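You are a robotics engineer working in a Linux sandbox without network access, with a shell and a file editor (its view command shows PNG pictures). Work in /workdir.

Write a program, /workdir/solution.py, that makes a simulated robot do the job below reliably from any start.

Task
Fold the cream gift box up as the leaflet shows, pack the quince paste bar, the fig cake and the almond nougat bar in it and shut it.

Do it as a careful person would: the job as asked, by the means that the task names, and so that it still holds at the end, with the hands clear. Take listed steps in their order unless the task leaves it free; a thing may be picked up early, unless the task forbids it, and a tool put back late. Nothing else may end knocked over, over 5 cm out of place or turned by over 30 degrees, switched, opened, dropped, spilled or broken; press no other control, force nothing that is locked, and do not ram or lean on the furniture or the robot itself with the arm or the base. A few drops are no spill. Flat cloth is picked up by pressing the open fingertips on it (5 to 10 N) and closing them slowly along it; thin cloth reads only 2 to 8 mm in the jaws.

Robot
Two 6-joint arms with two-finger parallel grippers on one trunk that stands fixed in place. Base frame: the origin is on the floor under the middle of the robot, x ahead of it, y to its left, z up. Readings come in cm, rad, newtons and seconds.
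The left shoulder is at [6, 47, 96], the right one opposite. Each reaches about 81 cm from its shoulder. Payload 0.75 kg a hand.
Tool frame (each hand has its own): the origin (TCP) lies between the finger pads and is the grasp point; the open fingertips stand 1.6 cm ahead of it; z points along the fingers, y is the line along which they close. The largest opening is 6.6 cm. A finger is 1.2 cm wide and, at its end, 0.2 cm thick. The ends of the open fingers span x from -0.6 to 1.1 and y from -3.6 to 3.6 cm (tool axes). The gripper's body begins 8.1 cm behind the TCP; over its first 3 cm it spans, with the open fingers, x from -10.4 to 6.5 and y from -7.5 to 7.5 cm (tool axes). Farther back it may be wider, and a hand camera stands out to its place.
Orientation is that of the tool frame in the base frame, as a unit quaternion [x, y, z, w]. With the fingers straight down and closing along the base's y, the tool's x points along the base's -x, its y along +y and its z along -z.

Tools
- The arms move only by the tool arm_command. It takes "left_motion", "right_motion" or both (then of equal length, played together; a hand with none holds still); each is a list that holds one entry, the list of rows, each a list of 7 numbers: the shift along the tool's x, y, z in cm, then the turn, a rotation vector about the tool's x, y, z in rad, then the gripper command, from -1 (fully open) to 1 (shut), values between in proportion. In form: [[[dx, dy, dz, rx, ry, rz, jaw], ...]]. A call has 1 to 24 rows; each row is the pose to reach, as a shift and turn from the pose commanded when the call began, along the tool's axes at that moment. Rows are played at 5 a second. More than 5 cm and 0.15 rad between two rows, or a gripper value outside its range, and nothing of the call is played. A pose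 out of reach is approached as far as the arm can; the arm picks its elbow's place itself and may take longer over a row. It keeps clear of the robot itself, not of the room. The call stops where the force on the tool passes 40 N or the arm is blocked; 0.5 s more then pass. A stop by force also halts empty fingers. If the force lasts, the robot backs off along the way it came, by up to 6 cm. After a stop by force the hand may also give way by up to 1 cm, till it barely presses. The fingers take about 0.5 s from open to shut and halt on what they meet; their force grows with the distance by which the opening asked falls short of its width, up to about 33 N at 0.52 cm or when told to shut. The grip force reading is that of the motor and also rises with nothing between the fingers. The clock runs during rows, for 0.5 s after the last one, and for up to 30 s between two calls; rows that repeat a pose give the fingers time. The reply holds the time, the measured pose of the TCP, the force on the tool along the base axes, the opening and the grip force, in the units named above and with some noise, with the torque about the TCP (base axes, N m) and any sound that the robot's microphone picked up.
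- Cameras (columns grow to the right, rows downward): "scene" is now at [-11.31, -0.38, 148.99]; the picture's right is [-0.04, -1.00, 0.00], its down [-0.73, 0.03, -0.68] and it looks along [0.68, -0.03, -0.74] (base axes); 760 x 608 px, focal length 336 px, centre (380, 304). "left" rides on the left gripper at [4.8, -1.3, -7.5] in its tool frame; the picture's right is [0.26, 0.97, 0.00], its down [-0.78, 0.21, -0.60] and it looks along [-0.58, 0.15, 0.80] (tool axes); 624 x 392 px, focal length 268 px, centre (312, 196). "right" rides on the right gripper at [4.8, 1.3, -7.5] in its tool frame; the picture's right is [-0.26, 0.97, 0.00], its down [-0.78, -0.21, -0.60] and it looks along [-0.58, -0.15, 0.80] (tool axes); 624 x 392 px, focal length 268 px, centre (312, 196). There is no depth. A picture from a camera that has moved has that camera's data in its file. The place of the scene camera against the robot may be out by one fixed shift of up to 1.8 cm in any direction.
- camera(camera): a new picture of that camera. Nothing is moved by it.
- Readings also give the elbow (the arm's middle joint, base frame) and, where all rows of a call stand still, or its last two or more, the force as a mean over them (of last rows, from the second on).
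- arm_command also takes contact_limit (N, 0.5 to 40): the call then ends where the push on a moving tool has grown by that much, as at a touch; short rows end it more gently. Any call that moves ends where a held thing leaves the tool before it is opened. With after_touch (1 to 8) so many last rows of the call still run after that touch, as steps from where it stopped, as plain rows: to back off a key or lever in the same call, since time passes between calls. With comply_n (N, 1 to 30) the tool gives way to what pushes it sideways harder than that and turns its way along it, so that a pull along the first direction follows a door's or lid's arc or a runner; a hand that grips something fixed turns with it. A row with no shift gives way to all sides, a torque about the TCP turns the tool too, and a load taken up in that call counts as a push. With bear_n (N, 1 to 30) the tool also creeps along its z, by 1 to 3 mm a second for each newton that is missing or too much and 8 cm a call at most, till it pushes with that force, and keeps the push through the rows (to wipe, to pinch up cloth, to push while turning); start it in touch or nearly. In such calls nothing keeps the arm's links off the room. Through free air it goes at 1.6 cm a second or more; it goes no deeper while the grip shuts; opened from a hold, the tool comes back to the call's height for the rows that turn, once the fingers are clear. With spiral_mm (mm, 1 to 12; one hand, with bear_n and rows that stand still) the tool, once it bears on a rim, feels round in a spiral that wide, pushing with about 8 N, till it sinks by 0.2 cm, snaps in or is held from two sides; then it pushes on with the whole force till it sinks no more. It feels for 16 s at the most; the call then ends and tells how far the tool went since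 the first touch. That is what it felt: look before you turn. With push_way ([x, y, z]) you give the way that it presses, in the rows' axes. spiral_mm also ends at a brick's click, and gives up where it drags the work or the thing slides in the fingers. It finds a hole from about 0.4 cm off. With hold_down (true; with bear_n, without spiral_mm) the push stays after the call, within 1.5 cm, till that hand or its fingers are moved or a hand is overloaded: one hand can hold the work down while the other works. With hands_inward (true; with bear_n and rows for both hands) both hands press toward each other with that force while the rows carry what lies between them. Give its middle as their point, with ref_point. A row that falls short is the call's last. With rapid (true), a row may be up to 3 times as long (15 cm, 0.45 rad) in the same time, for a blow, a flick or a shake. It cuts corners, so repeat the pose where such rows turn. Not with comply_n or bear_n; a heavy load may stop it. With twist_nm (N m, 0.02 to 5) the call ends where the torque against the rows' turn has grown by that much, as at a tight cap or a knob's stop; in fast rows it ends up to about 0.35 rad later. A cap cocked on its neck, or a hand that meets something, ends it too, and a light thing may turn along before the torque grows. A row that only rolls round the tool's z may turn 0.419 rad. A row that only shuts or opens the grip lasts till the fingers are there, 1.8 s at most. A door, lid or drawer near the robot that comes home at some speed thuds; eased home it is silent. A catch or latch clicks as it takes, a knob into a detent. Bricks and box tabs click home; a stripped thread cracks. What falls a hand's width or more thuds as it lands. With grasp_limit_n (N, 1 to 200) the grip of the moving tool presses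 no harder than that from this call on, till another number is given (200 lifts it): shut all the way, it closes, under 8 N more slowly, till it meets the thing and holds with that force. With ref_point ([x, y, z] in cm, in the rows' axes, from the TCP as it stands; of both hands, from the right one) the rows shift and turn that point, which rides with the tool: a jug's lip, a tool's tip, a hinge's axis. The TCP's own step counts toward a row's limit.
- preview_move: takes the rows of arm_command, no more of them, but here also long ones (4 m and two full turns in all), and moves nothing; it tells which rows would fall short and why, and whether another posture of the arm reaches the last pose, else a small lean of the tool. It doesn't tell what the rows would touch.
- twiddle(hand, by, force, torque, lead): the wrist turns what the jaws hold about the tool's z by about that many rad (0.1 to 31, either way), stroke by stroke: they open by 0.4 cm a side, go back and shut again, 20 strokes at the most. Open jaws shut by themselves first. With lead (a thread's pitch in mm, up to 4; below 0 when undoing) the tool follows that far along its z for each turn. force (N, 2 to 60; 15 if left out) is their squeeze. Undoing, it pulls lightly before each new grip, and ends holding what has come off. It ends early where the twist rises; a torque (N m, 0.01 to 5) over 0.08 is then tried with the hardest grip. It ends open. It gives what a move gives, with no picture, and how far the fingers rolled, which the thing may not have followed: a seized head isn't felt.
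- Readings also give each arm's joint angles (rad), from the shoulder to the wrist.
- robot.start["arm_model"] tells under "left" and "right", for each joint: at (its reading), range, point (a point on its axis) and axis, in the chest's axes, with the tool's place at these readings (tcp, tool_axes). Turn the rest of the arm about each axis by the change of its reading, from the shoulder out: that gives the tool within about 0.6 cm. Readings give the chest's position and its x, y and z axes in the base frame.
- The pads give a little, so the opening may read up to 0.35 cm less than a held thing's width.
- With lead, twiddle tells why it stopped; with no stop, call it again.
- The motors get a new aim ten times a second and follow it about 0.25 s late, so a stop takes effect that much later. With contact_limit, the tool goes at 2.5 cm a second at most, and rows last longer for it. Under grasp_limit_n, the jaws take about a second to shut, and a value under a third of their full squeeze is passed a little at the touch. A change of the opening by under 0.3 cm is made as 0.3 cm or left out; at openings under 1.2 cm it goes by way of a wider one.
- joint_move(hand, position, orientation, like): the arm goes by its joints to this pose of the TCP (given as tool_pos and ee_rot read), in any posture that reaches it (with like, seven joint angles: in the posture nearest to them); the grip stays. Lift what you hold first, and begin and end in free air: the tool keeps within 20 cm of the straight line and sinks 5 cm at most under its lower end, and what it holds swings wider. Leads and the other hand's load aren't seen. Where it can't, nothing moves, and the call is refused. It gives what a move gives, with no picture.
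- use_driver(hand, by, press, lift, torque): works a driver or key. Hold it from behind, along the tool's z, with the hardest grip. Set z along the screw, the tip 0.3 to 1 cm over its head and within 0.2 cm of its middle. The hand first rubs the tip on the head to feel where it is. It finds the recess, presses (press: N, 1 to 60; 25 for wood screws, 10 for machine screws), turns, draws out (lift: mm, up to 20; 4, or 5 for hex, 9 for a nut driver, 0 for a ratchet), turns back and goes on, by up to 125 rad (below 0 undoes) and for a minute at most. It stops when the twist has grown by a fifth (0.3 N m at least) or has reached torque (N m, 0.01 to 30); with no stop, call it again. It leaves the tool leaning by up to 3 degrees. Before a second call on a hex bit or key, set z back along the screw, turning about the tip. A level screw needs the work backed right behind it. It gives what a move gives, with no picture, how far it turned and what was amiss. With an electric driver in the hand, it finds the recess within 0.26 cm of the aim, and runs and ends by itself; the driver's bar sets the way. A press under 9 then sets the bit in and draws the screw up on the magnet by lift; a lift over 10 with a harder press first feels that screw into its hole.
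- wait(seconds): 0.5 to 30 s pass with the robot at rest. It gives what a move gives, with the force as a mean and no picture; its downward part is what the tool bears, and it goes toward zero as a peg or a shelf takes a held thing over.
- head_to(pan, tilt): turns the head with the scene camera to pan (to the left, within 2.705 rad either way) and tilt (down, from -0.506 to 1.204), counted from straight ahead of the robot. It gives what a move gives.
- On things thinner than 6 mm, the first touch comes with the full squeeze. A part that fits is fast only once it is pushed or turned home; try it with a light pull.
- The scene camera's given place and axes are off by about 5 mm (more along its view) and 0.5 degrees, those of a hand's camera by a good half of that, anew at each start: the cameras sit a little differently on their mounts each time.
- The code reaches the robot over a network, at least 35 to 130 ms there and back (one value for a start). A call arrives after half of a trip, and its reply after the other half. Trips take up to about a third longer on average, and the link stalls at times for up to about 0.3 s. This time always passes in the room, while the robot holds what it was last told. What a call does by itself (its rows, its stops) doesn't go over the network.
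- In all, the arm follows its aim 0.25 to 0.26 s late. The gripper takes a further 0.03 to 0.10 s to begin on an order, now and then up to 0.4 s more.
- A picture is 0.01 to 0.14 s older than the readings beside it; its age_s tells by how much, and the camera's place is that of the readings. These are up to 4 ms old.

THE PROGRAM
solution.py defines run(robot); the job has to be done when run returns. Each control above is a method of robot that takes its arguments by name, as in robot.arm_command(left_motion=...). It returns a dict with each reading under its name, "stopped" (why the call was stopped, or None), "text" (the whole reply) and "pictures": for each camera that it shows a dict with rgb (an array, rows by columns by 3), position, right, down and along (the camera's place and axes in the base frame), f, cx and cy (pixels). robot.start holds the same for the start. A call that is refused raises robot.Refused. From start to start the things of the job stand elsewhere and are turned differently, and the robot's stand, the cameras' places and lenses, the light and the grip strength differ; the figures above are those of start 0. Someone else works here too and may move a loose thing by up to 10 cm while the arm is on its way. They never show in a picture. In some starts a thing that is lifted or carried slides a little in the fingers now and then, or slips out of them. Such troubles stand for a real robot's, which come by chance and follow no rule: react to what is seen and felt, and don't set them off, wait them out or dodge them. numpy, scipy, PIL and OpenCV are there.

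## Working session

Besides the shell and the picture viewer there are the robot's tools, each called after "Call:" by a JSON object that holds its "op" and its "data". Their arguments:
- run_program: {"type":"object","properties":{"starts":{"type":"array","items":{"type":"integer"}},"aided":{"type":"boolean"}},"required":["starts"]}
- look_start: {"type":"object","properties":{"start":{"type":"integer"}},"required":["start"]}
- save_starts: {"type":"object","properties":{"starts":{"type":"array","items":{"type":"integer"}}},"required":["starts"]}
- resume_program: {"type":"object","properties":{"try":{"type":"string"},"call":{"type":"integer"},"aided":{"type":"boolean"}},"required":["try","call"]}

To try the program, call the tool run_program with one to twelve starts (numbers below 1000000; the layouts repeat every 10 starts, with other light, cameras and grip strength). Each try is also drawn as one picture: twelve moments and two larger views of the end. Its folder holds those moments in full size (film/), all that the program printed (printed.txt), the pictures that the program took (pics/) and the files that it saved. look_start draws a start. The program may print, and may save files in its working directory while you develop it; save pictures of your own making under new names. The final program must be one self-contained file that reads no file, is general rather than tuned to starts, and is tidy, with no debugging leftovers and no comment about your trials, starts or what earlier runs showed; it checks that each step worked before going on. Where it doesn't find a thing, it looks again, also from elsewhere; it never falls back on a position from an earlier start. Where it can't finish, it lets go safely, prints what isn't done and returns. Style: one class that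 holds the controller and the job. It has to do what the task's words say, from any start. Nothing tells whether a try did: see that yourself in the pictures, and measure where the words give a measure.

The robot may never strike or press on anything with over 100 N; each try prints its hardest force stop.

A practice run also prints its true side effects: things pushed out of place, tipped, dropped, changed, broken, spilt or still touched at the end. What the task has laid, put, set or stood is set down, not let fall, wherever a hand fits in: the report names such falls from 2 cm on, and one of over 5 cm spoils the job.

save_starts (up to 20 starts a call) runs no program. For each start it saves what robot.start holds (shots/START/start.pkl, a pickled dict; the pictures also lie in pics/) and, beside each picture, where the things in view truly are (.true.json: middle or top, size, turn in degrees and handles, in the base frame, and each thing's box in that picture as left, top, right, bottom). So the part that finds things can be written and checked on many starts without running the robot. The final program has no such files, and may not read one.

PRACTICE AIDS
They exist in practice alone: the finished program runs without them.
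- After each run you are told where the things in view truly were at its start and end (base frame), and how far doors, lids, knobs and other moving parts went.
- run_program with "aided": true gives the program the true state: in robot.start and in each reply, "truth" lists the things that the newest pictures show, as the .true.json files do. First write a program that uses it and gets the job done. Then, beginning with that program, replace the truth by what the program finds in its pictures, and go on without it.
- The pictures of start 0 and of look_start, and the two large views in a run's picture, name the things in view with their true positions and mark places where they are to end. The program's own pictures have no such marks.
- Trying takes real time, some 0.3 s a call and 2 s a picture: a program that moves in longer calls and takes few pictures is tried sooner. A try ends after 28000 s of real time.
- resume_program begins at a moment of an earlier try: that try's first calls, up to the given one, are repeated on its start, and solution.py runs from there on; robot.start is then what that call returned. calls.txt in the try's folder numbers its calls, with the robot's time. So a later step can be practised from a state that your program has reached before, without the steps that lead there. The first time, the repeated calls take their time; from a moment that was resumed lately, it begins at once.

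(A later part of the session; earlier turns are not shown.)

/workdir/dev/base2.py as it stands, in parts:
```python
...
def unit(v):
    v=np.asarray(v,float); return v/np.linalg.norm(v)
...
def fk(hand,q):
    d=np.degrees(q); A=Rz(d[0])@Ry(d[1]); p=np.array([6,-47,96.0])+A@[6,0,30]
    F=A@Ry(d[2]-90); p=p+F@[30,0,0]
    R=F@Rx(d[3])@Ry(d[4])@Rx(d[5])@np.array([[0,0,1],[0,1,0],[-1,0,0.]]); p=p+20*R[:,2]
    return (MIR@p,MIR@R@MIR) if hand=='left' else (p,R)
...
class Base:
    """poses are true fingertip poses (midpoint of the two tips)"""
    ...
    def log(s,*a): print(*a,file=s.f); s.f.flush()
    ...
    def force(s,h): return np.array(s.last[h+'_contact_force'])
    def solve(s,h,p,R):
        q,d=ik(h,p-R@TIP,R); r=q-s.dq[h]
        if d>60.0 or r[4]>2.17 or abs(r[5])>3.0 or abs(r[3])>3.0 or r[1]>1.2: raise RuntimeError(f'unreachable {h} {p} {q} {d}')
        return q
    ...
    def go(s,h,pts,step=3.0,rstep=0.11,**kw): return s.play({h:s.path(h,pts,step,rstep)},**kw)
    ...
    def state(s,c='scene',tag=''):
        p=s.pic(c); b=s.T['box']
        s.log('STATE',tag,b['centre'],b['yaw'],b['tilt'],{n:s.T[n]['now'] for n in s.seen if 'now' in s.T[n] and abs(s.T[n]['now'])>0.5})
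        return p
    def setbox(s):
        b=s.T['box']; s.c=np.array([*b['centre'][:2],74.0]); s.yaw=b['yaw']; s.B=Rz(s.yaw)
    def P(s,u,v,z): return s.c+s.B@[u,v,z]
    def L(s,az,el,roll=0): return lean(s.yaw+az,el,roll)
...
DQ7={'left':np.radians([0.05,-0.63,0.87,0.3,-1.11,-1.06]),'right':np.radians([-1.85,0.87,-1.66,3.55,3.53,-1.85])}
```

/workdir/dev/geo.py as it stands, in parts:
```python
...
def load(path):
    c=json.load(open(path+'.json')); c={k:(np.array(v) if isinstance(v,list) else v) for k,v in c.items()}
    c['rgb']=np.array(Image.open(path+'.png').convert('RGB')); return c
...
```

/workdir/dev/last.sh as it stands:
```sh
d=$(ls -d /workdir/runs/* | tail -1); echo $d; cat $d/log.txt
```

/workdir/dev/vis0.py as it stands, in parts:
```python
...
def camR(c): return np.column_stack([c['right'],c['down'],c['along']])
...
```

```bash
cd /workdir && sh dev/last.sh
```

```text
/workdir/runs/012_start7
STATE  [37.5, -2.5, 74.1] -75.0 0 {'right inner wall': 3.7, 'right wall top': 4.3, 'right outer wall': 8.3}
STATE held 45 [36.9, -1.3, 74.1] -75.0 0 {'left outer wall': 0.9, 'right outer wall': 1.7, 'left back ear': 1.4, 'left front ear': 1.4, 'left wall top': 0.7}
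   F [-1.28  0.24 -6.  ]
STATE free 45 [36.9, -1.3, 74.1] -75.0 0 {'right outer wall': 1.7, 'left outer wall': 0.9, 'left back ear': 1.4, 'left front ear': 1.4, 'left wall top': 0.7}
STATE held 70 [36.9, -1.3, 74.1] -75.0 0 {'left outer wall': 0.9, 'left back ear': 1.4, 'left front ear': 1.4, 'left wall top': 0.7, 'right outer wall': 1.7}
   F [ 0.24  0.14 -4.9 ]
STATE free 70 [36.9, -1.3, 74.1] -75.0 0 {'right outer wall': 1.7, 'left outer wall': 0.9, 'left back ear': 1.4, 'left front ear': 1.4, 'left wall top': 0.7}
STATE held 90 [36.9, -1.3, 74.1] -75.0 0 {'left outer wall': 0.9, 'left back ear': 1.4, 'left front ear': 1.4, 'left wall top': 0.7, 'right outer wall': 1.7}
   F [ 3.04 -6.82  2.3 ]
STATE free 90 [36.9, -1.3, 74.1] -75.0 0 {'right outer wall': 1.7, 'left outer wall': 0.9, 'left back ear': 1.4, 'left front ear': 1.4, 'left wall top': 0.7}
STATE held 105 [36.9, -1.3, 74.1] -75.0 0 {'left outer wall': 0.9, 'left back ear': 1.4, 'left front ear': 1.3, 'left wall top': 0.7, 'right outer wall': 1.7}
   F [ 3.03 -7.23  2.1 ]
STATE free 105 [36.9, -1.3, 74.1] -75.0 0 {'right outer wall': 1.7, 'left outer wall': 0.9, 'left back ear': 1.4, 'left front ear': 1.3, 'left wall top': 0.7}
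STATE held 118 [36.9, -1.3, 74.1] -75.0 0 {'left outer wall': 0.9, 'left back ear': 1.4, 'left front ear': 1.3, 'left wall top': 0.7, 'right outer wall': 1.7}
   F [ 3.43 -6.51  2.7 ]
STATE free 118 [36.9, -1.3, 74.1] -75.0 0 {'right outer wall': 1.7, 'left outer wall': 0.9, 'left back ear': 1.4, 'left front ear': 1.3, 'left wall top': 0.7}
STATE held 130 [36.9, -1.3, 74.1] -75.0 0 {'left outer wall': 0.9, 'left back ear': 1.4, 'left front ear': 1.3, 'left wall top': 0.7, 'right outer wall': 1.8}
   F [ 2.85 -6.77  3.2 ]
STATE free 130 [36.9, -1.3, 74.1] -75.0 0 {'right outer wall': 1.8, 'left outer wall': 0.9, 'left back ear': 1.4, 'left front ear': 1.3, 'left wall top': 0.7}
STATE held 145 [36.9, -1.3, 74.1] -75.0 0 {'left outer wall': 0.9, 'left back ear': 1.4, 'left front ear': 1.3, 'left wall top': 0.7, 'right outer wall': 1.8}
   F [ 3.39 -5.88  2.8 ]
STATE free 145 [36.9, -1.3, 74.1] -75.0 0 {'right outer wall': 1.8, 'left outer wall': 0.9, 'left back ear': 1.3, 'left front ear': 1.3, 'left wall top': 0.7}
STATE 20 s later [36.9, -1.3, 74.1] -75.0 0 {'right outer wall': 1.8, 'left outer wall': 0.9, 'left back ear': 1.3, 'left front ear': 1.3, 'left wall top': 0.7}
```

```bash
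cd /workdir && tail -3 runs/012_start7/calls.txt | cut -c1-200 && cat > dev/e8.py <<'EOF'
def run(robot):
    b=Base(robot,DQ7); b.verbose=False
    b.state(); b.setbox()
    def at(p,el=32):
        R=b.L(0,el,90); off=R@[0,3.3,0]; off*=-np.sign(off[2])
        return (p-off,R)
    def pose(a,r,el=32): return at(b.P(10.33+r*np.cos(np.radians(a)),0,0.15+r*np.sin(np.radians(a))),el)
    b.go('right',[at(b.P(23,0,3))],step=2,free=True,hold=1)
    b.go('right',[at(b.P(22.5,0,1))],step=1,free=True,hold=1)
    b.go('right',[at(b.P(22.3,0,0.2))],step=0.3,hold=1)
    b.go('right',[at(b.P(20.6,0,0.2))],step=0.3,hold=1)
    b.state('scene','in')
    b.go('right',[pose(8,10.0),pose(15,10.0)],step=0.5)
    b.state('scene','15')
    a0=15
    for a in (45,70,90,105,118,130,145):
        b.go('right',[pose(k,10.0) for k in list(range(a0,a,10))+[a]],step=1.5)
        b.state('scene',f'held {a}'); b.log('   F',b.B.T@b.force('right'))
        a0=8
        b.go('right',[pose(k,10.0) for k in list(range(a,a0,-15))+[a0]],step=3)
        b.state('scene',f'free {a}')
    robot.wait(seconds=20); b.state('scene','20 s later')
EOF
cat dev/base2.py dev/e8.py > solution.py
```

```text
74 101.5 s camera
75 122.1 s wait
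76 122.2 s camera
```

Call:
{"op": "resume_program", "data": {"try": "012_start7", "call": 48, "aided": true}}

```text
start 7: the program ran to its end; ended at 134 s after 40 calls; force stops 0; side effects: gift is still touched; picture: runs/013_start7/film.png
truly, at the start (base frame, cm): cream gift box middle [37.3, -10.1, 74.1], turned -60.0 degrees; quince paste bar middle [36.7, 33.9, 75.0], turned -105.0 degrees; cream gift box inside top [37.6, -9.9, 74.3], turned -60.0 degrees; fig cake middle [46.9, 31.6, 75.0], turned 27.0 degrees; almond nougat bar middle [30.0, -37.5, 75.0], turned -171.0 degrees; cream gift box left inner wall middle [27.8, 6.3, 74.1], turned to 0.0 degrees (shut 90.0, open 0.0); cream gift box left wall top middle [29.3, 3.8, 74.1], turned to 0.0 degrees (shut 90.0, open 0.0); cream gift box left back ear middle [38.2, 4.9, 74.1], turned to 0.0 degrees (shut 90.0, open 0.0); cream gift box front wall middle [30.1, -14.3, 74.1], turned to 0.0 degrees (shut 90.0, open 0.0); cream gift box left outer wall middle [30.8, 1.2, 74.1], turned to -0.0 degrees (shut 90.0, open 0.0); cream gift box right front ear middle [36.4, -25.0, 74.1], turned to -0.0 degrees (shut 90.0, open 0.0); cream gift box left lid wing middle [46.2, 8.0, 74.1], turned to 0.0 degrees (shut 90.0, open 0.0); cream gift box right outer wall middle [43.8, -21.3, 74.1], turned to -0.0 degrees (shut 90.0, open 0.0); cream gift box left front ear middle [23.9, -3.4, 74.1], turned to -0.0 degrees (shut 90.0, open 0.0); cream gift box right wall top middle [45.3, -23.9, 74.1], turned to 0.0 degrees (shut 90.0, open 0.0); cream gift box back wall middle [44.6, -5.8, 74.1], turned to -0.0 degrees (shut 90.0, open 0.0)
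truly, at the end (base frame, cm): cream gift box middle [36.9, -1.3, 74.1], turned -75.0 degrees; quince paste bar middle [36.7, 33.9, 75.0], turned -105.0 degrees; cream gift box inside top [37.3, -1.2, 74.3], turned -75.0 degrees; fig cake middle [46.9, 31.6, 75.0], turned 27.0 degrees; almond nougat bar middle [30.0, -37.5, 75.0], turned -171.0 degrees; cream gift box right inner wall middle [40.1, -13.6, 82.4], turned to 1.5 degrees (shut 90.0, open 0.0); cream gift box right wall top middle [39.9, -12.9, 79.6], turned to 1.4 degrees (shut 90.0, open 0.0); cream gift box right outer wall middle [39.7, -12.0, 76.7], turned to 72.7 degrees (shut 90.0, open 0.0); cream gift box back wall middle [45.0, 0.8, 74.1], turned to 0.0 degrees (shut 90.0, open 0.0); cream gift box left outer wall middle [33.6, 11.3, 74.2], turned to 0.9 degrees (shut 90.0, open 0.0); cream gift box front wall middle [28.8, -3.4, 74.2], turned to 0.1 degrees (shut 90.0, open 0.0); cream gift box right back ear middle [48.0, -11.3, 74.2], turned to 0.0 degrees (shut 90.0, open 0.0); cream gift box left front ear middle [25.7, 8.8, 74.2], turned to 1.3 degrees (shut 90.0, open 0.0); cream gift box left wall top middle [32.8, 14.2, 74.2], turned to 0.7 degrees (shut 90.0, open 0.0); cream gift box right front ear middle [32.0, -15.5, 74.2], turned to 0.0 degrees (shut 90.0, open 0.0); cream gift box left inner wall middle [32.1, 17.0, 74.3], turned to 0.5 degrees (shut 90.0, open 0.0)
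truly, parts that move: cream gift box left inner wall turns from 90 (shut) to 0 (open) degrees: 0 at the start, 0 to 0.5 on the way, 0.5 at the end; cream gift box left wall top turns from 90 (shut) to 0 (open) degrees: 0 at the start, 0 to 0.7 on the way, 0.7 at the end; cream gift box left back ear turns from 90 (shut) to 0 (open) degrees: 0 at the start, 0 to 1.9 on the way, 1.3 at the end; cream gift box front wall turns from 90 (shut) to 0 (open) degrees: 0 at the start, 0 to 0.1 on the way, 0.1 at the end; cream gift box left outer wall turns from 90 (shut) to 0 (open) degrees: -0 at the start, -0 to 2.3 on the way, 0.9 at the end; cream gift box right front ear turns from 90 (shut) to 0 (open) degrees: -0 at the start, -0 to -0 on the way, 0 at the end; cream gift box left lid wing turns from 90 (shut) to 0 (open) degrees: 0 at the start, 0 to 0 on the way, 0 at the end; cream gift box right outer wall turns from 90 (shut) to 0 (open) degrees: -0 at the start, -0 to 139.9 on the way, 72.7 at the end
```

```bash
cd /workdir && sh dev/last.sh | sed "s/'left[^,}]*,\? \?//g"; sed -n 38,50p runs/012_start7/calls.txt | cut -c1-80
```

```text
/workdir/runs/013_start7
STATE  [36.9, -1.3, 74.1] -75.0 0 {'right outer wall': 1.7, }
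STATE in [36.9, -1.3, 74.1] -75.0 0 {'right outer wall': 2.9, }
STATE 15 [36.9, -1.3, 74.1] -75.0 0 {'right inner wall': 3.5, 'right wall top': 4.2, 'right outer wall': 12.6, }
STATE held 45 [36.9, -1.3, 74.1] -75.0 0 {'right inner wall': 6.0, 'right wall top': 7.1, 'right outer wall': 37.2, }
   F [ 1.27  4.73 -5.7 ]
STATE free 45 [36.9, -1.3, 74.1] -75.0 0 {'right inner wall': 1.3, 'right wall top': 1.3, 'right outer wall': 14.8, }
STATE held 70 [36.9, -1.3, 74.1] -75.0 0 {'right inner wall': 5.3, 'right wall top': 6.4, 'right outer wall': 63.2, }
   F [ 1.65  1.52 -6.  ]
STATE free 70 [36.9, -1.3, 74.1] -75.0 0 {'right inner wall': 1.4, 'right wall top': 1.3, 'right outer wall': 28.5, }
STATE held 90 [36.9, -1.3, 74.1] -75.0 0 {'right inner wall': 4.3, 'right wall top': 5.3, 'right outer wall': 83.8, }
   F [ 3.81 -5.47  1.8 ]
STATE free 90 [36.9, -1.3, 74.1] -75.0 0 {'right inner wall': 1.4, 'right wall top': 1.4, 'right outer wall': 39.7, }
STATE held 105 [36.9, -1.3, 74.1] -75.0 0 {'right inner wall': 3.3, 'right wall top': 4.2, 'right outer wall': 100.9, }
   F [ 3.14 -6.84  2.8 ]
STATE free 105 [36.9, -1.3, 74.1] -75.0 0 {'right inner wall': 1.0, 'right wall top': 1.0, 'right outer wall': 44.7, }
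STATE held 118 [36.9, -1.3, 74.1] -75.0 0 {'right inner wall': 3.2, 'right wall top': 4.1, 'right outer wall': 114.4, }
   F [ 2.81 -5.72  2.7 ]
STATE free 118 [36.9, -1.3, 74.1] -75.0 0 {'right inner wall': 0.6, 'right outer wall': 45.6, }
STATE held 130 [36.9, -1.3, 74.1] -75.0 0 {'right inner wall': 2.7, 'right wall top': 3.5, 'right outer wall': 126.8, }
   F [ 3.68 -7.51  2.6 ]
STATE free 130 [36.9, -1.3, 74.1] -75.0 0 {'right inner wall': 1.4, 'right wall top': 1.4, 'right outer wall': 65.1, }
STATE held 145 [36.9, -1.3, 74.1] -75.0 0 {'right inner wall': 5.7, 'right wall top': 7.2, 'right outer wall': 139.9, }
   F [ 4.39 -7.18  4.9 ]
STATE free 145 [36.9, -1.3, 74.1] -75.0 0 {'right inner wall': 1.5, 'right wall top': 1.5, 'right outer wall': 72.7, }
STATE 20 s later [36.9, -1.3, 74.1] -75.0 0 {'right inner wall': 1.5, 'right wall top': 1.4, 'right outer wall': 72.7, }
38 44.5 s arm_command
39 44.6 s camera
40 45.6 s arm_command
41 47.0 s arm_command
42 49.2 s arm_command
43 50.4 s arm_command
44 52.2 s arm_command
45 54.0 s arm_command
46 54.1 s camera
47 55.5 s arm_command
48 55.6 s camera
49 59.0 s arm_command
50 59.1 s camera
```

Call:
{"op": "save_starts", "data": {"starts": [10,11,12,13,14,15,16,17,18,19,20,21,22,23,24,25,26,27,28,29]}}

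```text
shots/10: start.pkl, pics/000_scene.true.json, pics/000_right.true.json, pics/000_left.true.json
shots/11: start.pkl, pics/000_scene.true.json, pics/000_right.true.json, pics/000_left.true.json
shots/12: start.pkl, pics/000_scene.true.json, pics/000_right.true.json, pics/000_left.true.json
shots/13: start.pkl, pics/000_scene.true.json, pics/000_right.true.json, pics/000_left.true.json
shots/14: start.pkl, pics/000_scene.true.json, pics/000_right.true.json, pics/000_left.true.json
shots/15: start.pkl, pics/000_scene.true.json, pics/000_right.true.json, pics/000_left.true.json
shots/16: start.pkl, pics/000_scene.true.json, pics/000_right.true.json, pics/000_left.true.json
shots/17: start.pkl, pics/000_scene.true.json, pics/000_right.true.json, pics/000_left.true.json
shots/18: start.pkl, pics/000_scene.true.json, pics/000_right.true.json, pics/000_left.true.json
shots/19: start.pkl, pics/000_scene.true.json, pics/000_right.true.json, pics/000_left.true.json
shots/20: start.pkl, pics/000_scene.true.json, pics/000_right.true.json, pics/000_left.true.json
shots/21: start.pkl, pics/000_scene.true.json, pics/000_right.true.json, pics/000_left.true.json
shots/22: start.pkl, pics/000_scene.true.json, pics/000_right.true.json, pics/000_left.true.json
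shots/23: start.pkl, pics/000_scene.true.json, pics/000_right.true.json, pics/000_left.true.json
shots/24: start.pkl, pics/000_scene.true.json, pics/000_right.true.json, pics/000_left.true.json
shots/25: start.pkl, pics/000_scene.true.json, pics/000_right.true.json, pics/000_left.true.json
shots/26: start.pkl, pics/000_scene.true.json, pics/000_right.true.json, pics/000_left.true.json
shots/27: start.pkl, pics/000_scene.true.json, pics/000_right.true.json, pics/000_left.true.json
shots/28: start.pkl, pics/000_scene.true.json, pics/000_right.true.json, pics/000_left.true.json
shots/29: start.pkl, pics/000_scene.true.json, pics/000_right.true.json, pics/000_left.true.json
```

```bash
cd /workdir && cat > dev/t9.py <<'EOF'
exec(open('dev/base2.py').read()); exec(open('dev/vis0.py').read())
from PIL import Image
ims=[]
for s in range(0,30):
    st=pickle.load(open(f'shots/{s}/start.pkl','rb')); o=[]
    for h in SIDE:
        c=st['pictures'][h]; q=np.array(st[h+'_joint angles'])[[0,1,3,4,5,6]]; p,R=fk(h,q)
        cp=R.T@(np.array(c['position'])-p); cR=Rot.from_matrix(R.T@camR(c)).as_rotvec()*57.296
        o+=[cp,cR,round(c['f'],1),c['cx'],c['cy'],st[h+'_gripper_width']]
        if s in (0,1,2,3,10,11): ims.append(c['rgb'][70:230,170:450])
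    if s<5 or s in(10,11,20): print(s,*o,round(st['pictures']['scene']['f']))
M=np.vstack([np.hstack(ims[0::2][:3]),np.hstack(ims[0::2][3:]),np.hstack(ims[1::2][:3]),np.hstack(ims[1::2][3:])])
Image.fromarray(M).resize((int(M.shape[1]*1.6),int(M.shape[0]*1.6)),Image.LANCZOS).save('v/a.png')
EOF
python3 dev/t9.py
```

```text
0 [ 4.84 -1.24 -7.47] [-31.27 -24.12  72.42] 267.5 312.0 196.0 6.61 [ 4.82  1.21 -7.6 ] [-25.78 -33.51 100.9 ] 267.5 312.0 196.0 6.61 336
1 [ 4.85 -1.24 -7.47] [-31.27 -24.12  72.27] 267.5 312.0 196.0 6.6 [ 4.83  1.24 -7.51] [-25.66 -33.45 100.78] 267.5 312.0 196.0 6.6 351
2 [ 4.8  -1.22 -7.46] [-31.29 -24.04  72.42] 267.5 312.0 196.0 6.6 [ 4.89  1.25 -7.63] [-25.82 -33.37 100.86] 267.5 312.0 196.0 6.6 337
3 [ 4.86 -1.25 -7.48] [-31.24 -24.    72.29] 267.5 312.0 196.0 6.61 [ 4.9   1.28 -7.68] [-25.8  -33.33 100.82] 267.5 312.0 196.0 6.61 298
4 [ 4.89 -1.28 -7.42] [-31.19 -23.97  72.38] 267.5 312.0 196.0 6.6 [ 4.86  1.23 -7.6 ] [-25.79 -33.46 100.85] 267.5 312.0 196.0 6.6 301
10 [ 4.85 -1.25 -7.44] [-31.09 -23.87  72.44] 267.5 312.0 196.0 6.61 [ 4.89  1.22 -7.56] [-25.53 -33.28 100.89] 267.5 312.0 196.0 6.61 313
11 [ 4.89 -1.29 -7.41] [-31.16 -24.    72.44] 267.5 312.0 196.0 6.6 [ 4.91  1.18 -7.62] [-25.59 -33.4  100.8 ] 267.5 312.0 196.0 6.6 290
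20 [ 4.87 -1.27 -7.41] [-31.23 -23.88  72.41] 267.5 312.0 196.0 6.6 [ 4.86  1.22 -7.62] [-25.81 -33.28 100.83] 267.5 312.0 196.0 6.6 347
```

View /workdir/v/a.png

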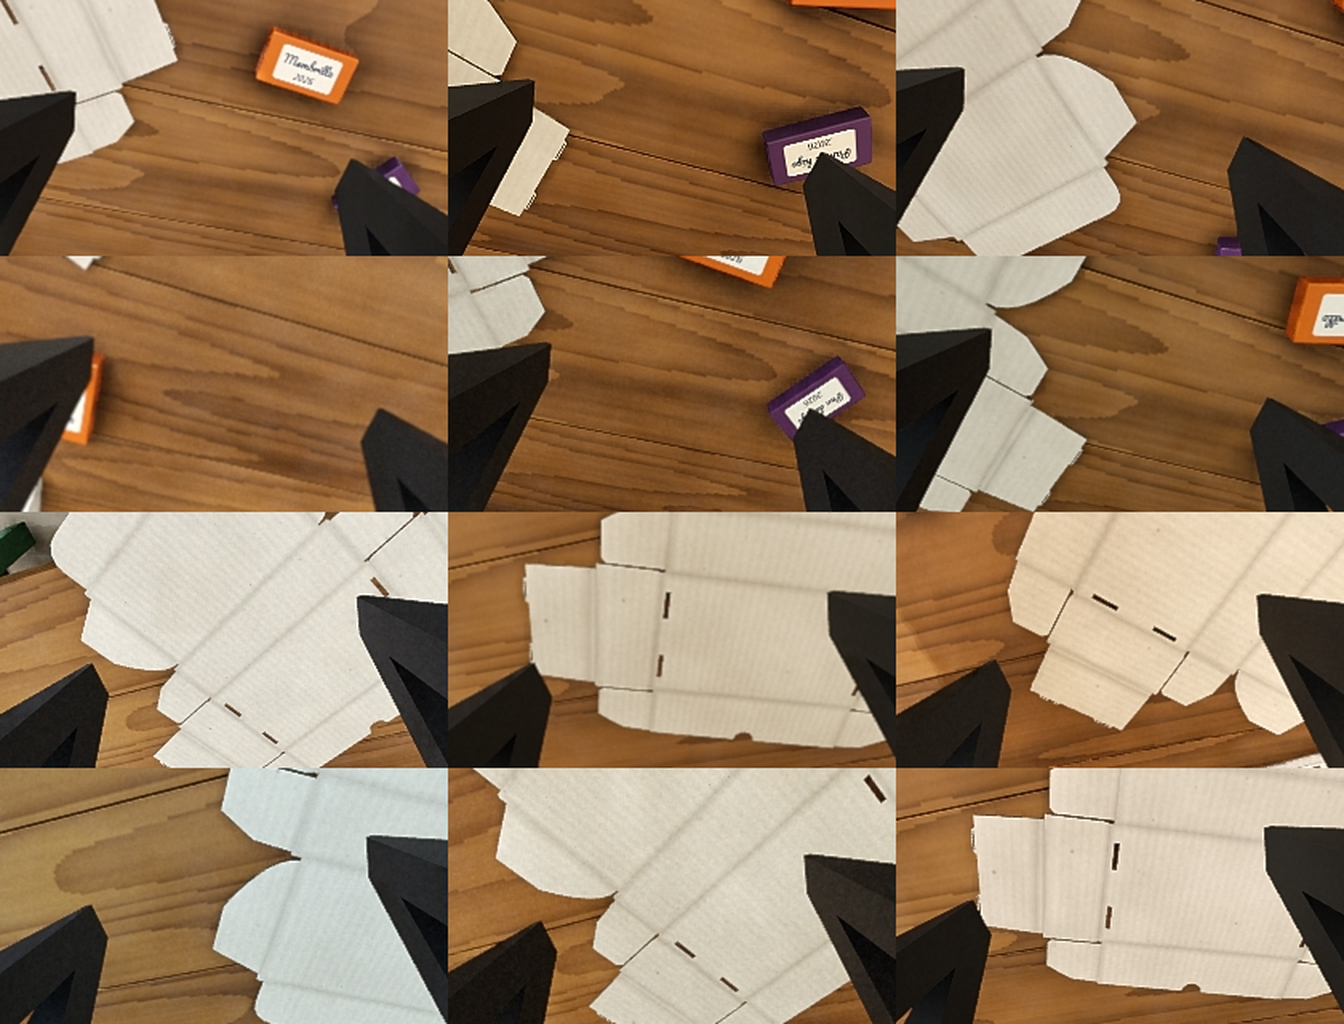

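```bash
cd /workdir && cat > dev/t10.py <<'EOF'
exec(open('dev/base2.py').read()); exec(open('dev/vis0.py').read())
np.set_printoptions(precision=3)
G={'right':[[(440,116),(392,111),(393,138),(420,185)],[(175,182),(215,157),(226,178),(218,225)]]}
G['left']=[[(624-x,y) for x,y in f] for f in G['right']]
def lines(rgb,poly):
    g=gaussian_filter(rgb[...,0].astype(np.float32),0.7); poly=np.array(poly,float)
    m=np.zeros(g.shape,np.uint8); cv2.fillPoly(m,[poly.astype(np.int32)],1); ring=cv2.dilate(m,np.ones((9,9),np.uint8))-m
    x0,y0=poly.min(0).astype(int)-6; x1,y1=poly.max(0).astype(int)+6
    ring2=np.zeros_like(m); cv2.polylines(ring2,[poly.astype(np.int32)],False,1,7); ring=ring*ring2; inn=m*ring2
    d=(g<62).astype(np.float32); T=(inn/inn.sum()-ring/ring.sum())[y0:y1,x0:x1].astype(np.float32)
    r=cv2.matchTemplate(d[y0-30:y1+30,x0-30:x1+30],T,cv2.TM_CCORR); k=np.unravel_index(r.argmax(),r.shape); poly=poly+[k[1]-30,k[0]-30]
    if r.max()<0.6: return None
    L=[]
    for a,b in zip(poly,poly[1:]):
        t=unit(b-a); n=np.array([t[1],-t[0]]); P=a+(b-a)*np.linspace(0.15,0.85,15)[:,None]; s=np.arange(-6,6.1,0.25)
        S=P[:,None]+n*s[:,None]; v=map_coordinates(g,[S[...,1],S[...,0]],order=1); gr=abs(v[:,4:]-v[:,:-4]); E=P+n*s[2:-2][gr.argmax(1)][:,None]
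        vx,vy,cx,cy=cv2.fitLine(E.astype(np.float32),cv2.DIST_L1,0,.01,.01).ravel(); L.append(np.cross([cx,cy,1],[cx+vx,cy+vy,1]))
    X=[np.cross(L[0],L[1]),np.cross(L[1],L[2])]; X=[x[:2]/x[2] for x in X]
    dr=lambda l,ref:unit([l[1],-l[0]])*np.sign(np.dot([l[1],-l[0]],ref))
    return np.array([X[0]+45*dr(L[0],poly[0]-poly[1]),X[0],X[1],X[1]+45*dr(L[2],poly[3]-poly[2])])
res={}
for h in SIDE:
    A=[];M=[]
    for s in range(30):
        st=pickle.load(open(f'shots/{s}/start.pkl','rb')); c=st['pictures'][h]
        p=np.array(st[h+'_tool_pos']); R=Rot.from_quat(st[h+'_ee_rot']).as_matrix(); M.append(np.r_[R.T@(np.array(c['position'])-p),Rot.from_matrix(R.T@camR(c)).as_rotvec()])
        o=[lines(c['rgb'],f) for f in G[h]]
        if all(x is not None for x in o): A.append(o)
    A=np.array(A); M=np.array(M); m=M.mean(0); print(h,len(A),'mount',m[:3],np.degrees(m[3:]),'sd',M.std(0)); 
    print(A.mean(0).reshape(-1,2).T,'\n',A.std(0).reshape(-1,2).T)
    cR=Rot.from_rotvec(m[3:]).as_matrix()
    for px in A.mean(0).reshape(-1,2):
        d=cR@[(px[0]+0.5-312)/267.5,(px[1]+0.5-196)/267.5,1]; print('  z=1.45',m[:3]+d*(1.45-m[2])/d[2],'  y=3.3',m[:3]+d*(3.3*np.sign(d[1])-m[1])/d[1])
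    res[h]=A
pickle.dump(res,open('dev/fing.pkl','wb'))
EOF
python3 dev/t10.py
```

```text
left 26 mount [ 4.821 -1.267 -7.413] [-31.157 -23.964  72.396] sd [0.031 0.023 0.019 0.001 0.001 0.001]
[[178.823 223.646 222.039 200.868 438.454 399.007 387.536 396.452]
 [117.52  113.886 141.089 180.791 179.872 158.233 180.226 224.326]] 
 [[5.973 5.893 5.515 6.065 6.284 6.071 5.516 6.246]
 [5.548 4.232 4.024 4.219 4.473 4.014 3.793 3.765]]
  z=1.45 [ 0.483 -4.774  1.45 ]   y=3.3 [ 2.306 -3.3   -2.275]
  z=1.45 [ 1.001 -3.312  1.45 ]   y=3.3 [ 1.023 -3.3    1.398]
  z=1.45 [-0.021 -3.301  1.45 ]   y=3.3 [-0.019 -3.3    1.446]
  z=1.45 [-1.972 -4.004  1.45 ]   y=3.3 [-0.225 -3.3   -0.829]
  z=1.45 [0.487 5.081 1.45 ]   y=3.3 [ 1.703  3.3   -1.037]
  z=1.45 [0.972 3.142 1.45 ]   y=3.3 [0.834 3.3   1.767]
  z=1.45 [-0.046  3.141  1.45 ]   y=3.3 [-0.222  3.3    1.769]
  z=1.45 [-2.127  4.523  1.45 ]   y=3.3 [-0.66   3.3   -0.422]
right 28 mount [ 4.825  1.286 -7.562] [-25.648 -33.349 100.811] sd [0.053 0.037 0.028 0.001 0.001 0.001]
[[440.465 395.641 397.561 418.403 183.679 222.88  234.304 225.362]
 [119.016 115.354 141.967 181.842 180.665 158.705 180.633 224.731]] 
 [[5.56  5.493 5.016 5.644 5.064 4.809 4.284 4.764]
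 [7.385 5.905 5.417 5.637 5.561 4.876 4.371 4.401]]
  z=1.45 [0.4  4.73 1.45]   y=3.3 [ 2.237  3.3   -2.292]
  z=1.45 [0.928 3.24  1.45 ]   y=3.3 [0.808 3.3   1.728]
  z=1.45 [-0.095  3.233  1.45 ]   y=3.3 [-0.263  3.3    1.759]
  z=1.45 [-2.086  3.924  1.45 ]   y=3.3 [-0.451  3.3   -0.682]
  z=1.45 [ 0.395 -5.22   1.45 ]   y=3.3 [ 1.702 -3.3   -1.209]
  z=1.45 [ 0.907 -3.245  1.45 ]   y=3.3 [ 0.859 -3.3    1.56 ]
  z=1.45 [-0.126 -3.246  1.45 ]   y=3.3 [-0.185 -3.3    1.557]
  z=1.45 [-2.244 -4.659  1.45 ]   y=3.3 [-0.628 -3.3   -0.61 ]
```

```bash
mkdir -p /workdir/src && cd /workdir && cat > src/a_head.py <<'EOF'
"""Folds a roll-end gift box from its flat blank, packs three sweets in it and shuts it.

Lengths are in cm, angles in degrees (joint angles in rad), forces in N. The box frame has its
origin on the table under the middle of the box's floor, u to the right, v to the lid, z up.
"""
import itertools

import cv2
import numpy as np
from scipy.ndimage import gaussian_filter, map_coordinates
from scipy.optimize import least_squares
from scipy.spatial.transform import Rotation

HANDS = {"left": -1, "right": 1}
OTHER = {"left": "right", "right": "left"}
UP = np.array([0.0, 0.0, 1.0])


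class Failure(Exception):
    """A step of the job could not be done."""


class OutOfReach(Failure):
    """An arm cannot take the pose asked of it."""


def unit(v):
    return np.asarray(v, float) / np.linalg.norm(v)


def wrap(angle, period=360.0):
    return (angle + period / 2) % period - period / 2


def cosd(angle):
    return np.cos(np.radians(angle))


def sind(angle):
    return np.sin(np.radians(angle))


def rx(angle):
    c, s = cosd(angle), sind(angle)
    return np.array([[1, 0, 0], [0, c, -s], [0, s, c]])


def ry(angle):
    c, s = cosd(angle), sind(angle)
    return np.array([[c, 0, s], [0, 1, 0], [-s, 0, c]])


def rz(angle):
    c, s = cosd(angle), sind(angle)
    return np.array([[c, -s, 0], [s, c, 0], [0, 0, 1]])


def from_rotvec(v):
    return cv2.Rodrigues(np.array(v, float))[0]


def to_rotvec(matrix):
    return Rotation.from_matrix(matrix).as_rotvec()


# ---------------------------------------------------------------------------------------- arms

SHOULDER = np.array([6.0, -47.0, 96.0])
MIRROR = np.diag([1.0, -1.0, 1.0])
FINGERS_DOWN = np.diag([-1.0, 1.0, -1.0])
FLANGE = np.array([[0.0, 0, 1], [0, 1, 0], [-1, 0, 0]])
TIP = np.array([0.36, 0.0, 1.6])  # midway between the fingertips, in the tool frame
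OPEN = 6.6
JOINT_LAG = np.array([0.002, 0.0135, 0.007, 0.003, 0.003, 0.003])  # friction over stiffness
JOINT_SAG = np.array([0.0, 0.013, -0.006, 0.0, 0.005, 0.0])
JOINT_STIFFNESS = np.array([150.0, 300.0, 300.0, 25.0, 80.0, 15.0])  # N m / rad


def lean(azimuth, elevation, roll=0.0):
    """Tool axes with the wrist in this direction from the fingertips; at roll 0 the jaws are level."""
    return rz(azimuth + 180) @ ry(elevation - 90) @ FINGERS_DOWN @ rz(roll)


def forward(hand, q):
    """Fingertip point and tool axes at these joint angles."""
    a = np.degrees(q)
    upper = rz(a[0]) @ ry(a[1])
    fore = upper @ ry(a[2] - 90)
    axes = fore @ rx(a[3]) @ ry(a[4]) @ rx(a[5]) @ FLANGE
    tip = SHOULDER + upper @ [6, 0, 30] + fore @ [30, 0, 0] + axes @ (TIP + [0, 0, 20])
    return (MIRROR @ tip, MIRROR @ axes @ MIRROR) if hand == "left" else (tip, axes)


def inverse(hand, tip, axes):
    """Joint angles for this fingertip point and these tool axes."""
    if hand == "left":
        tip, axes = MIRROR @ tip, MIRROR @ axes @ MIRROR
    wrist = tip - axes @ (TIP + [0, 0, 20]) - SHOULDER
    upper, fore, crook = np.hypot(6, 30), 30.0, np.arctan2(6, 30)
    if np.linalg.norm(wrist) > 59.9:
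        raise OutOfReach(f"the {hand} arm is too short")
    bend = np.arccos((wrist @ wrist - upper ** 2 - fore ** 2) / (2 * upper * fore))
    waist = np.arctan2(wrist[1], wrist[0])
    shoulder = (np.arctan2(np.hypot(*wrist[:2]), wrist[2]) - crook
                - np.arctan2(fore * np.sin(bend), upper + fore * np.cos(bend)))
    local = (rz(np.degrees(waist)) @ ry(np.degrees(shoulder + bend + crook) - 90)).T @ axes
    pitch = np.arccos(np.clip(local[0, 2], -1, 1))
    twist = np.arctan2(local[1, 2], -local[2, 2])
    jaws = (rx(np.degrees(twist)) @ ry(np.degrees(pitch))).T @ local[:, 1]
    roll = np.arctan2(jaws[2], jaws[1])
    if shoulder > 1.17 or not 0.1 < pitch < 2.12 or max(abs(twist), abs(roll)) > 2.95:
        raise OutOfReach(f"a joint of the {hand} arm is at its limit")
    return np.array([waist, shoulder, bend + crook, twist, pitch, roll])


def yielding(hand, q, force):
    """How far the joints' aims must lead for the fingertips to push with this force."""
    if not force.any():
        return np.zeros(6)
    tip = forward(hand, q)[0]
    levers = np.array([forward(hand, q + 1e-5 * e)[0] - tip for e in np.eye(6)]) / 1e-3
    return levers @ force / JOINT_STIFFNESS


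# ----------------------------------------------------------------------------------------- box

CARD = 0.3
HALF_DEPTH, HALF_WIDTH = 5.75, 10.33  # creases round the floor


def both_halves(points):
    return points + [(-u, v) for u, v in points[::-1]]


def make_panels():
    """Each panel's parent, a point on its crease, the way outward from it, and its flat outline."""
    panels = {
        "floor": (None, (0, 0), (1, 0), both_halves([(10.33, -5.75), (10.33, 5.75)])),
        "front": ("floor", (0, -5.75), (0, -1), both_halves([(9.98, -11.05), (9.98, -5.75)])),
        "back": ("floor", (0, 5.75), (0, 1), both_halves([(9.98, 5.75), (9.98, 11.03)])),
        "lid": ("back", (0, 11.03), (0, 1), both_halves([(9.2, 11.03), (9.2, 22.2)])),
        "tuck": ("lid", (0, 22.2), (0, 1), both_halves([(8.85, 22.2), (8.85, 25.2), (8.3, 26.4), (7.0, 26.95)])),
    }
    ear = [(9.98, 5.95), (15.0, 5.95), (15.5, 6.2), (15.5, 9.3), (12.8, 10.7), (9.98, 10.95)]
    for hand, side in HANDS.items():
        for name, parent, outline in (
                ("front ear", "front", [(u, -v) for u, v in ear]),
                ("back ear", "back", ear),
                ("outer", "floor", [(10.33, -5.75), (15.64, -5.75), (15.64, 5.75), (10.33, 5.75)]),
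                ("top", f"{hand} outer", [(15.64, -5.6), (16.3, -5.6), (16.3, 5.6), (15.64, 5.6)]),
                ("inner", f"{hand} top", [(16.3, -5.45), (21.6, -5.3), (21.6, 5.3), (16.3, 5.45)]),
                ("wing", "lid", [(9.2, 11.1), (11.2, 12.2), (13.0, 14.6), (13.8, 17.2), (13.8, 20.3), (9.2, 21.6)])):
            panels[f"{hand} {name}"] = (parent, (side * outline[0][0], 0), (side, 0),
                                        [(side * u, v) for u, v in outline])
    return {name: (parent, np.array([*point, CARD / 2]), np.array([*way, 0.0]),
                   np.array([(u, v, CARD / 2) for u, v in outline]))
            for name, (parent, point, way, outline) in panels.items()}


PANELS = make_panels()


def panel_frames(folds):
    """For each panel, the turn and shift that take its flat points to where these folds put them."""
    frames = {None: (np.eye(3), np.zeros(3))}
    for name, (parent, point, way, _) in PANELS.items():
        turn, shift = frames[parent]
        fold = from_rotvec(np.array([way[1], -way[0], 0]) * np.radians(folds.get(name, 0.0)))
        frames[name] = (turn @ fold, shift + turn @ (point - fold @ point))
    return frames


def rim_samples(outline, spacing=0.4):
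    """Points along a convex outline, with the edge's direction and its outward normal at each."""
    rows = []
    for a, b in zip(outline, np.roll(outline, -1, 0)):
        count = int(np.linalg.norm(b - a) / spacing)
        normal = np.cross(unit(b - a), UP)
        normal *= np.sign(normal @ (a - outline.mean(0)))
        rows += [(a + (b - a) * (k + 0.5) / count, unit(b - a), normal) for k in range(count)]
    return np.array(rows)


RIMS = {name: rim_samples(panel[3]) for name, panel in PANELS.items()}
RIM_OWNER = np.concatenate([np.full(len(rim), k) for k, rim in enumerate(RIMS.values())])
RIM = np.concatenate(list(RIMS.values()))


def folded(folds, points, owners):
    """Flat points of the blank, each on the panel with that number, after folding."""
    frames = panel_frames(folds)
    turns = np.array([frames[name][0] for name in PANELS])
    shifts = np.array([frames[name][1] for name in PANELS])
    return np.einsum("nij,nj->ni", turns[owners], points) + shifts[owners]


# ------------------------------------------------------------------------------------ pictures

# outlines of the two fingertips as the right hand's camera sees them, in the tool frame
FINGER_OUTLINES = np.array([[(0.58, 4.1, 1.62), (0.88, 3.3, 1.62), (-0.16, 3.3, 1.62), (-1.26, 3.69, 1.62)],
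                            [(0.6, -4.38, 1.62), (0.88, -3.3, 1.62), (-0.16, -3.3, 1.62), (-1.32, -4.07, 1.62)]])


def project(view, pose, points):
    """Pixels of these points for a camera at this pose (position, axes); nan behind the camera."""
    d = (points - pose[0]) @ pose[1]
    depth = np.where(d[..., 2:] > 1.0, d[..., 2:], np.nan)
    return view["centre"] + view["f"] * d[..., :2] / depth


def sample(image, pixels):
    pixels = np.nan_to_num(pixels, nan=-9.0)
    return map_coordinates(image, [pixels[..., 1], pixels[..., 0]], order=1, cval=0.0)


def silhouette(view, pose, folds):
    """Mask of the pixels that the card covers."""
    mask = np.zeros(view["blue"].shape, np.uint8)
    frames = panel_frames(folds)
    for name, panel in PANELS.items():
        turn, shift = frames[name]
        corners = np.concatenate([panel[3] + CARD / 2 * UP, panel[3] - CARD / 2 * UP]) @ turn.T + shift
        pixels = project(view, pose, corners)
        if np.isfinite(pixels).all():
            cv2.fillConvexPoly(mask, cv2.convexHull(np.int32(pixels * 16)), 1, shift=4)
    return mask


def match_rim(view, pose, folds, reach):
    """Finds the card's edge against the table within reach pixels of where it is expected.

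    Returns the flat points that were found, their panels, their pixels and the edge's normals.
    """
    def seen(points):
        return project(view, pose, folded(folds, points, RIM_OWNER))

    middle = seen(RIM[:, 0])
    normal = (seen(RIM[:, 0] + 0.05 * RIM[:, 1]) - middle)[:, ::-1] * [1, -1]
    normal /= np.linalg.norm(normal, axis=1, keepdims=True) + 1e-9
    normal *= np.sign(((seen(RIM[:, 0] + 0.05 * RIM[:, 2]) - middle) * normal).sum(1))[:, None]
    face = np.sign(((seen(RIM[:, 0] + 0.05 * UP) - middle) * normal).sum(1))
    points = RIM[:, 0] + np.nan_to_num(face)[:, None] * CARD / 2 * UP
    pixels = seen(points)
    covered = silhouette(view, pose, folds).astype(np.float32)
    keep = np.isfinite(pixels + normal).all(1)
    keep &= (sample(covered, pixels + 2 * normal) < 0.3) & (sample(covered, pixels + 4 * normal) < 0.3)
    points, owners, pixels, normal = points[keep], RIM_OWNER[keep], pixels[keep], normal[keep]

    steps = np.arange(-reach - 3, reach + 3.1, 0.5)
    line = pixels[:, None] + normal[:, None] * steps[:, None]
    blue, card, wood = (sample(view[key], line) for key in ("blue", "card", "wood"))
    drop = (blue[:, 4:-8] - blue[:, 8:-4]) * (card[:, :-12] > 0.5) * (wood[:, 12:] > 0.5)
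    best = np.argmax(drop * np.exp(-0.5 * (steps[6:-6] / reach) ** 2), 1).clip(1, drop.shape[1] - 2)
    before, peak, after = (drop[np.arange(len(best)), best + k] for k in (-1, 0, 1))
    offset = steps[6:-6][best] + 0.5 * np.clip(0.5 * (before - after) / np.minimum(before - 2 * peak + after, -1e-3), -1, 1)
    good = peak > 14
    return points[good], owners[good], (pixels + normal * offset[:, None])[good], normal[good]


def align(views, state, spread, reaches):
    """Fits the parameters x so that the card's outline lies on its edges in all the views.

    state(x) gives the cameras' poses in the box frame and the folds; spread is how far each
    parameter may well be from zero. Returns x, its covariance and the number of edge points that fit.
    """
    x = np.zeros(len(spread))
    prior = np.diag(1 / np.square(spread))
    information, fitting = prior, 0
    for reach in reaches:
        poses, folds = state(x)
        matches = [match_rim(view, pose, folds, reach) for view, pose in zip(views, poses)]

        def errors(y):
            poses, folds = state(y)
            return np.nan_to_num(np.concatenate([
                ((project(view, pose, folded(folds, points, owners)) - pixels) * normal).sum(1)
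                for view, pose, (points, owners, pixels, normal) in zip(views, poses, matches)]))

        error = errors(x)
        slopes = np.column_stack([(errors(x + 1e-3 * s * e) - error) / (1e-3 * s)
                                  for s, e in zip(spread, np.eye(len(x)))])
        for _ in range(5):
            weight = 0.2 / ((0.2 * reach) ** 2 + error ** 2)
            information = slopes.T @ (slopes * weight[:, None]) + prior
            step = -np.linalg.solve(information, slopes.T @ (weight * error) + prior @ x)
            x, error = x + step, error + slopes @ step
        fitting = int((abs(error) < 1.0).sum())
    return x, np.linalg.inv(information), fitting


def find_finger(view, pixels):
    """How far a fingertip's outline lies in the picture from these pixels."""
    points, normals = [], []
    for a, b in zip(pixels, pixels[1:]):
        normal = unit((b - a)[::-1] * [1, -1])
        normals += [normal * np.sign(normal @ (a - pixels.mean(0)))] * 12
        points += list(a + (b - a) * np.linspace(0.1, 0.9, 12)[:, None])
    points, normals = np.array(points), np.array(normals)
    shift = np.zeros(2)
    for span, step in ((24, 1.0), (1.2, 0.15)):
        grid = shift + np.array(list(itertools.product(np.arange(-span, span + 0.01, step), repeat=2)))
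        inside, outside = (sample(view["red"], grid[:, None] + points + k * normals) for k in (-1, 1))
        dark = sample(view["red"], grid[:, None] + points - 4 * normals) < 70
        shift = grid[np.argmax((np.sqrt((outside - inside).clip(0)) * dark).sum(1))]
    return shift
EOF
cat > dev/t11.py <<'EOF'
exec(open('src/a_head.py').read())
import pickle
np.set_printoptions(precision=2,suppress=True)
A=pickle.load(open('dev/fing.pkl','rb'))
for h,m in (('left',[4.821,-1.267,-7.413,-31.157,-23.964,72.396]),('right',[4.825,1.286,-7.562,-25.648,-33.349,100.811])):
    m=np.array(m); pose=(m[:3],from_rotvec(np.radians(m[3:]))); px=A[h].mean(0).copy()
    px[:,0]=px[:,1]+(px[:,0]-px[:,1])*25/45; px[:,3]=px[:,2]+(px[:,3]-px[:,2])*25/45
    for f in px:
        d=np.c_[(f-[311.5,195.5])/267.5,np.ones(4)]@pose[1].T
        print(h,(pose[0]+d*((1.62-pose[0][2])/d[:,2])[:,None])[:,:2].ravel())
EOF
python3 dev/t11.py
```

```text
left [ 0.64 -4.18  0.93 -3.35 -0.11 -3.34 -1.17 -3.72]
left [ 0.63  4.3   0.9   3.23 -0.14  3.23 -1.25  3.96]
right [ 0.56  4.12  0.85  3.28 -0.19  3.27 -1.26  3.64]
right [ 0.55 -4.42  0.83 -3.33 -0.22 -3.33 -1.35 -4.09]
```

```bash
cd /workdir && python3 - <<'EOF'
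import re
s=open('src/a_head.py').read()
s=re.sub(r"FINGER_OUTLINES = np.array\(.*?\]\]\)", """FINGER_OUTLINES = np.array([[(0.6, 4.15, 1.62), (0.88, 3.3, 1.62), (-0.16, 3.3, 1.62), (-1.21, 3.68, 1.62)],
                            [(0.6, -4.37, 1.62), (0.88, -3.3, 1.62), (-0.16, -3.3, 1.62), (-1.3, -4.04, 1.62)]])""", s, flags=re.S)
open('src/a_head.py','w').write(s)
EOF
cat > dev/t12.py <<'EOF'
import pickle,numpy as np,cv2,json
np.set_printoptions(precision=2,suppress=True,linewidth=200)
R={}
for s in range(30):
    st=pickle.load(open(f'shots/{s}/start.pkl','rb'))
    for k,c in st['pictures'].items():
        im=cv2.GaussianBlur(c['rgb'].astype(np.float32),(0,0),0.7); 
        T={t['name']:t for t in json.load(open(f'shots/{s}/pics/000_{k}.true.json'))['things']}
        if k=='scene':
            b=T['cream gift box']['box']; im2=im[b[1]-30:b[3]+30,b[0]-40:b[2]+40]
        else: im2=im
        r,g,b=im2.reshape(-1,3).T; q=b/np.maximum(r,1)
        w=(r>70)&(q<0.5); cd=(r>130)&(q>0.62); dk=(r<70)&(q>0.6)
        if w.sum()>1500 and cd.sum()>1500:
            R.setdefault(k,[]).append([*np.percentile(q[w],[5,50,95]),np.median((g/r)[w]),*np.percentile(r[w],[3,50]),*np.percentile(q[cd],[5,50]),np.median((g/r)[cd]),np.median(r[cd]),np.percentile(r[dk],90) if dk.any() else 0])
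        for n in ('quince paste bar','fig cake','almond nougat bar'):
            if n in T:
                x=T[n]['box']; p=im[max(0,x[1]-3):x[3]+3,max(0,x[0]-3):x[2]+3].reshape(-1,3); 
                if len(p)<100: continue
                r,g,b=p.T+1
                m={'q':(r>1.75*g)&(r>150),'f':(b>1.25*g)&(r>1.1*g),'a':(g>1.1*r)&(g>1.1*b)}[n[0]]
                if m.sum()>40: R.setdefault(n,[]).append([*np.median(p[m],0),np.median((g/r)[m]),np.median((b/r)[m])])
print('wood b/r 5,50,95  g/r  r3 r50 | card b/r 5,50 g/r r | dark r90')
for k,v in R.items(): v=np.array(v); print(k,len(v)); print(' ',v.min(0),'\n ',np.median(v,0),'\n ',v.max(0))
EOF
python3 dev/t12.py
```

```text
Traceback (most recent call last):
  File "/workdir/dev/t12.py", line 18, in <module>
    x=T[n]['box']; p=im[max(0,x[1]-3):x[3]+3,max(0,x[0]-3):x[2]+3].reshape(-1,3);
      ~~~~^^^^^^^
KeyError: 'box'
```

```bash
cd /workdir && sed -i "s/if n in T:/if n in T and 'box' in T[n]:/" dev/t12.py && python3 dev/t12.py
```

```text
wood b/r 5,50,95  g/r  r3 r50 | card b/r 5,50 g/r r | dark r90
scene 30
  [  0.19   0.25   0.36   0.59  84.26 115.36   0.69   0.75   0.86 187.55  28.79] 
  [  0.26   0.32   0.41   0.65  96.08 132.8    0.79   0.83   0.95 212.81  47.4 ] 
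  [  0.35   0.4    0.47   0.71 123.4  154.73   0.9    0.97   1.01 248.01  60.89]
quince paste bar 63
  [159.79  76.76  22.92   0.47   0.12] 
  [192.85 100.39  32.12   0.52   0.17] 
  [236.39 131.34  52.46   0.56   0.23]
fig cake 59
  [35.95 18.67 28.4   0.47  0.71] 
  [78.96 43.84 65.63  0.56  0.88] 
  [125.62  77.1  120.63   0.65   1.06]
almond nougat bar 57
  [29.69 44.8  10.13  1.26  0.46] 
  [105.9  145.85  69.62   1.41   0.67] 
  [130.99 186.22  95.33   1.67   0.88]
right 30
  [  0.21   0.32   0.37   0.62  81.54 130.79   0.71   0.78   0.89 179.65  38.28] 
  [  0.28   0.36   0.44   0.69  94.92 148.7    0.78   0.85   0.95 209.19  46.85] 
  [  0.39   0.46   0.5    0.75 115.14 177.12   0.95   1.02   1.04 243.3   59.09]
left 30
  [  0.19   0.27   0.32   0.62  78.75 115.8    0.65   0.76   0.89 184.58  33.09] 
  [  0.25   0.34   0.39   0.66  96.87 140.44   0.7    0.85   0.95 213.    47.37] 
  [  0.32   0.4    0.46   0.71 106.24 165.35   0.82   0.91   1.   241.87  60.49]
```

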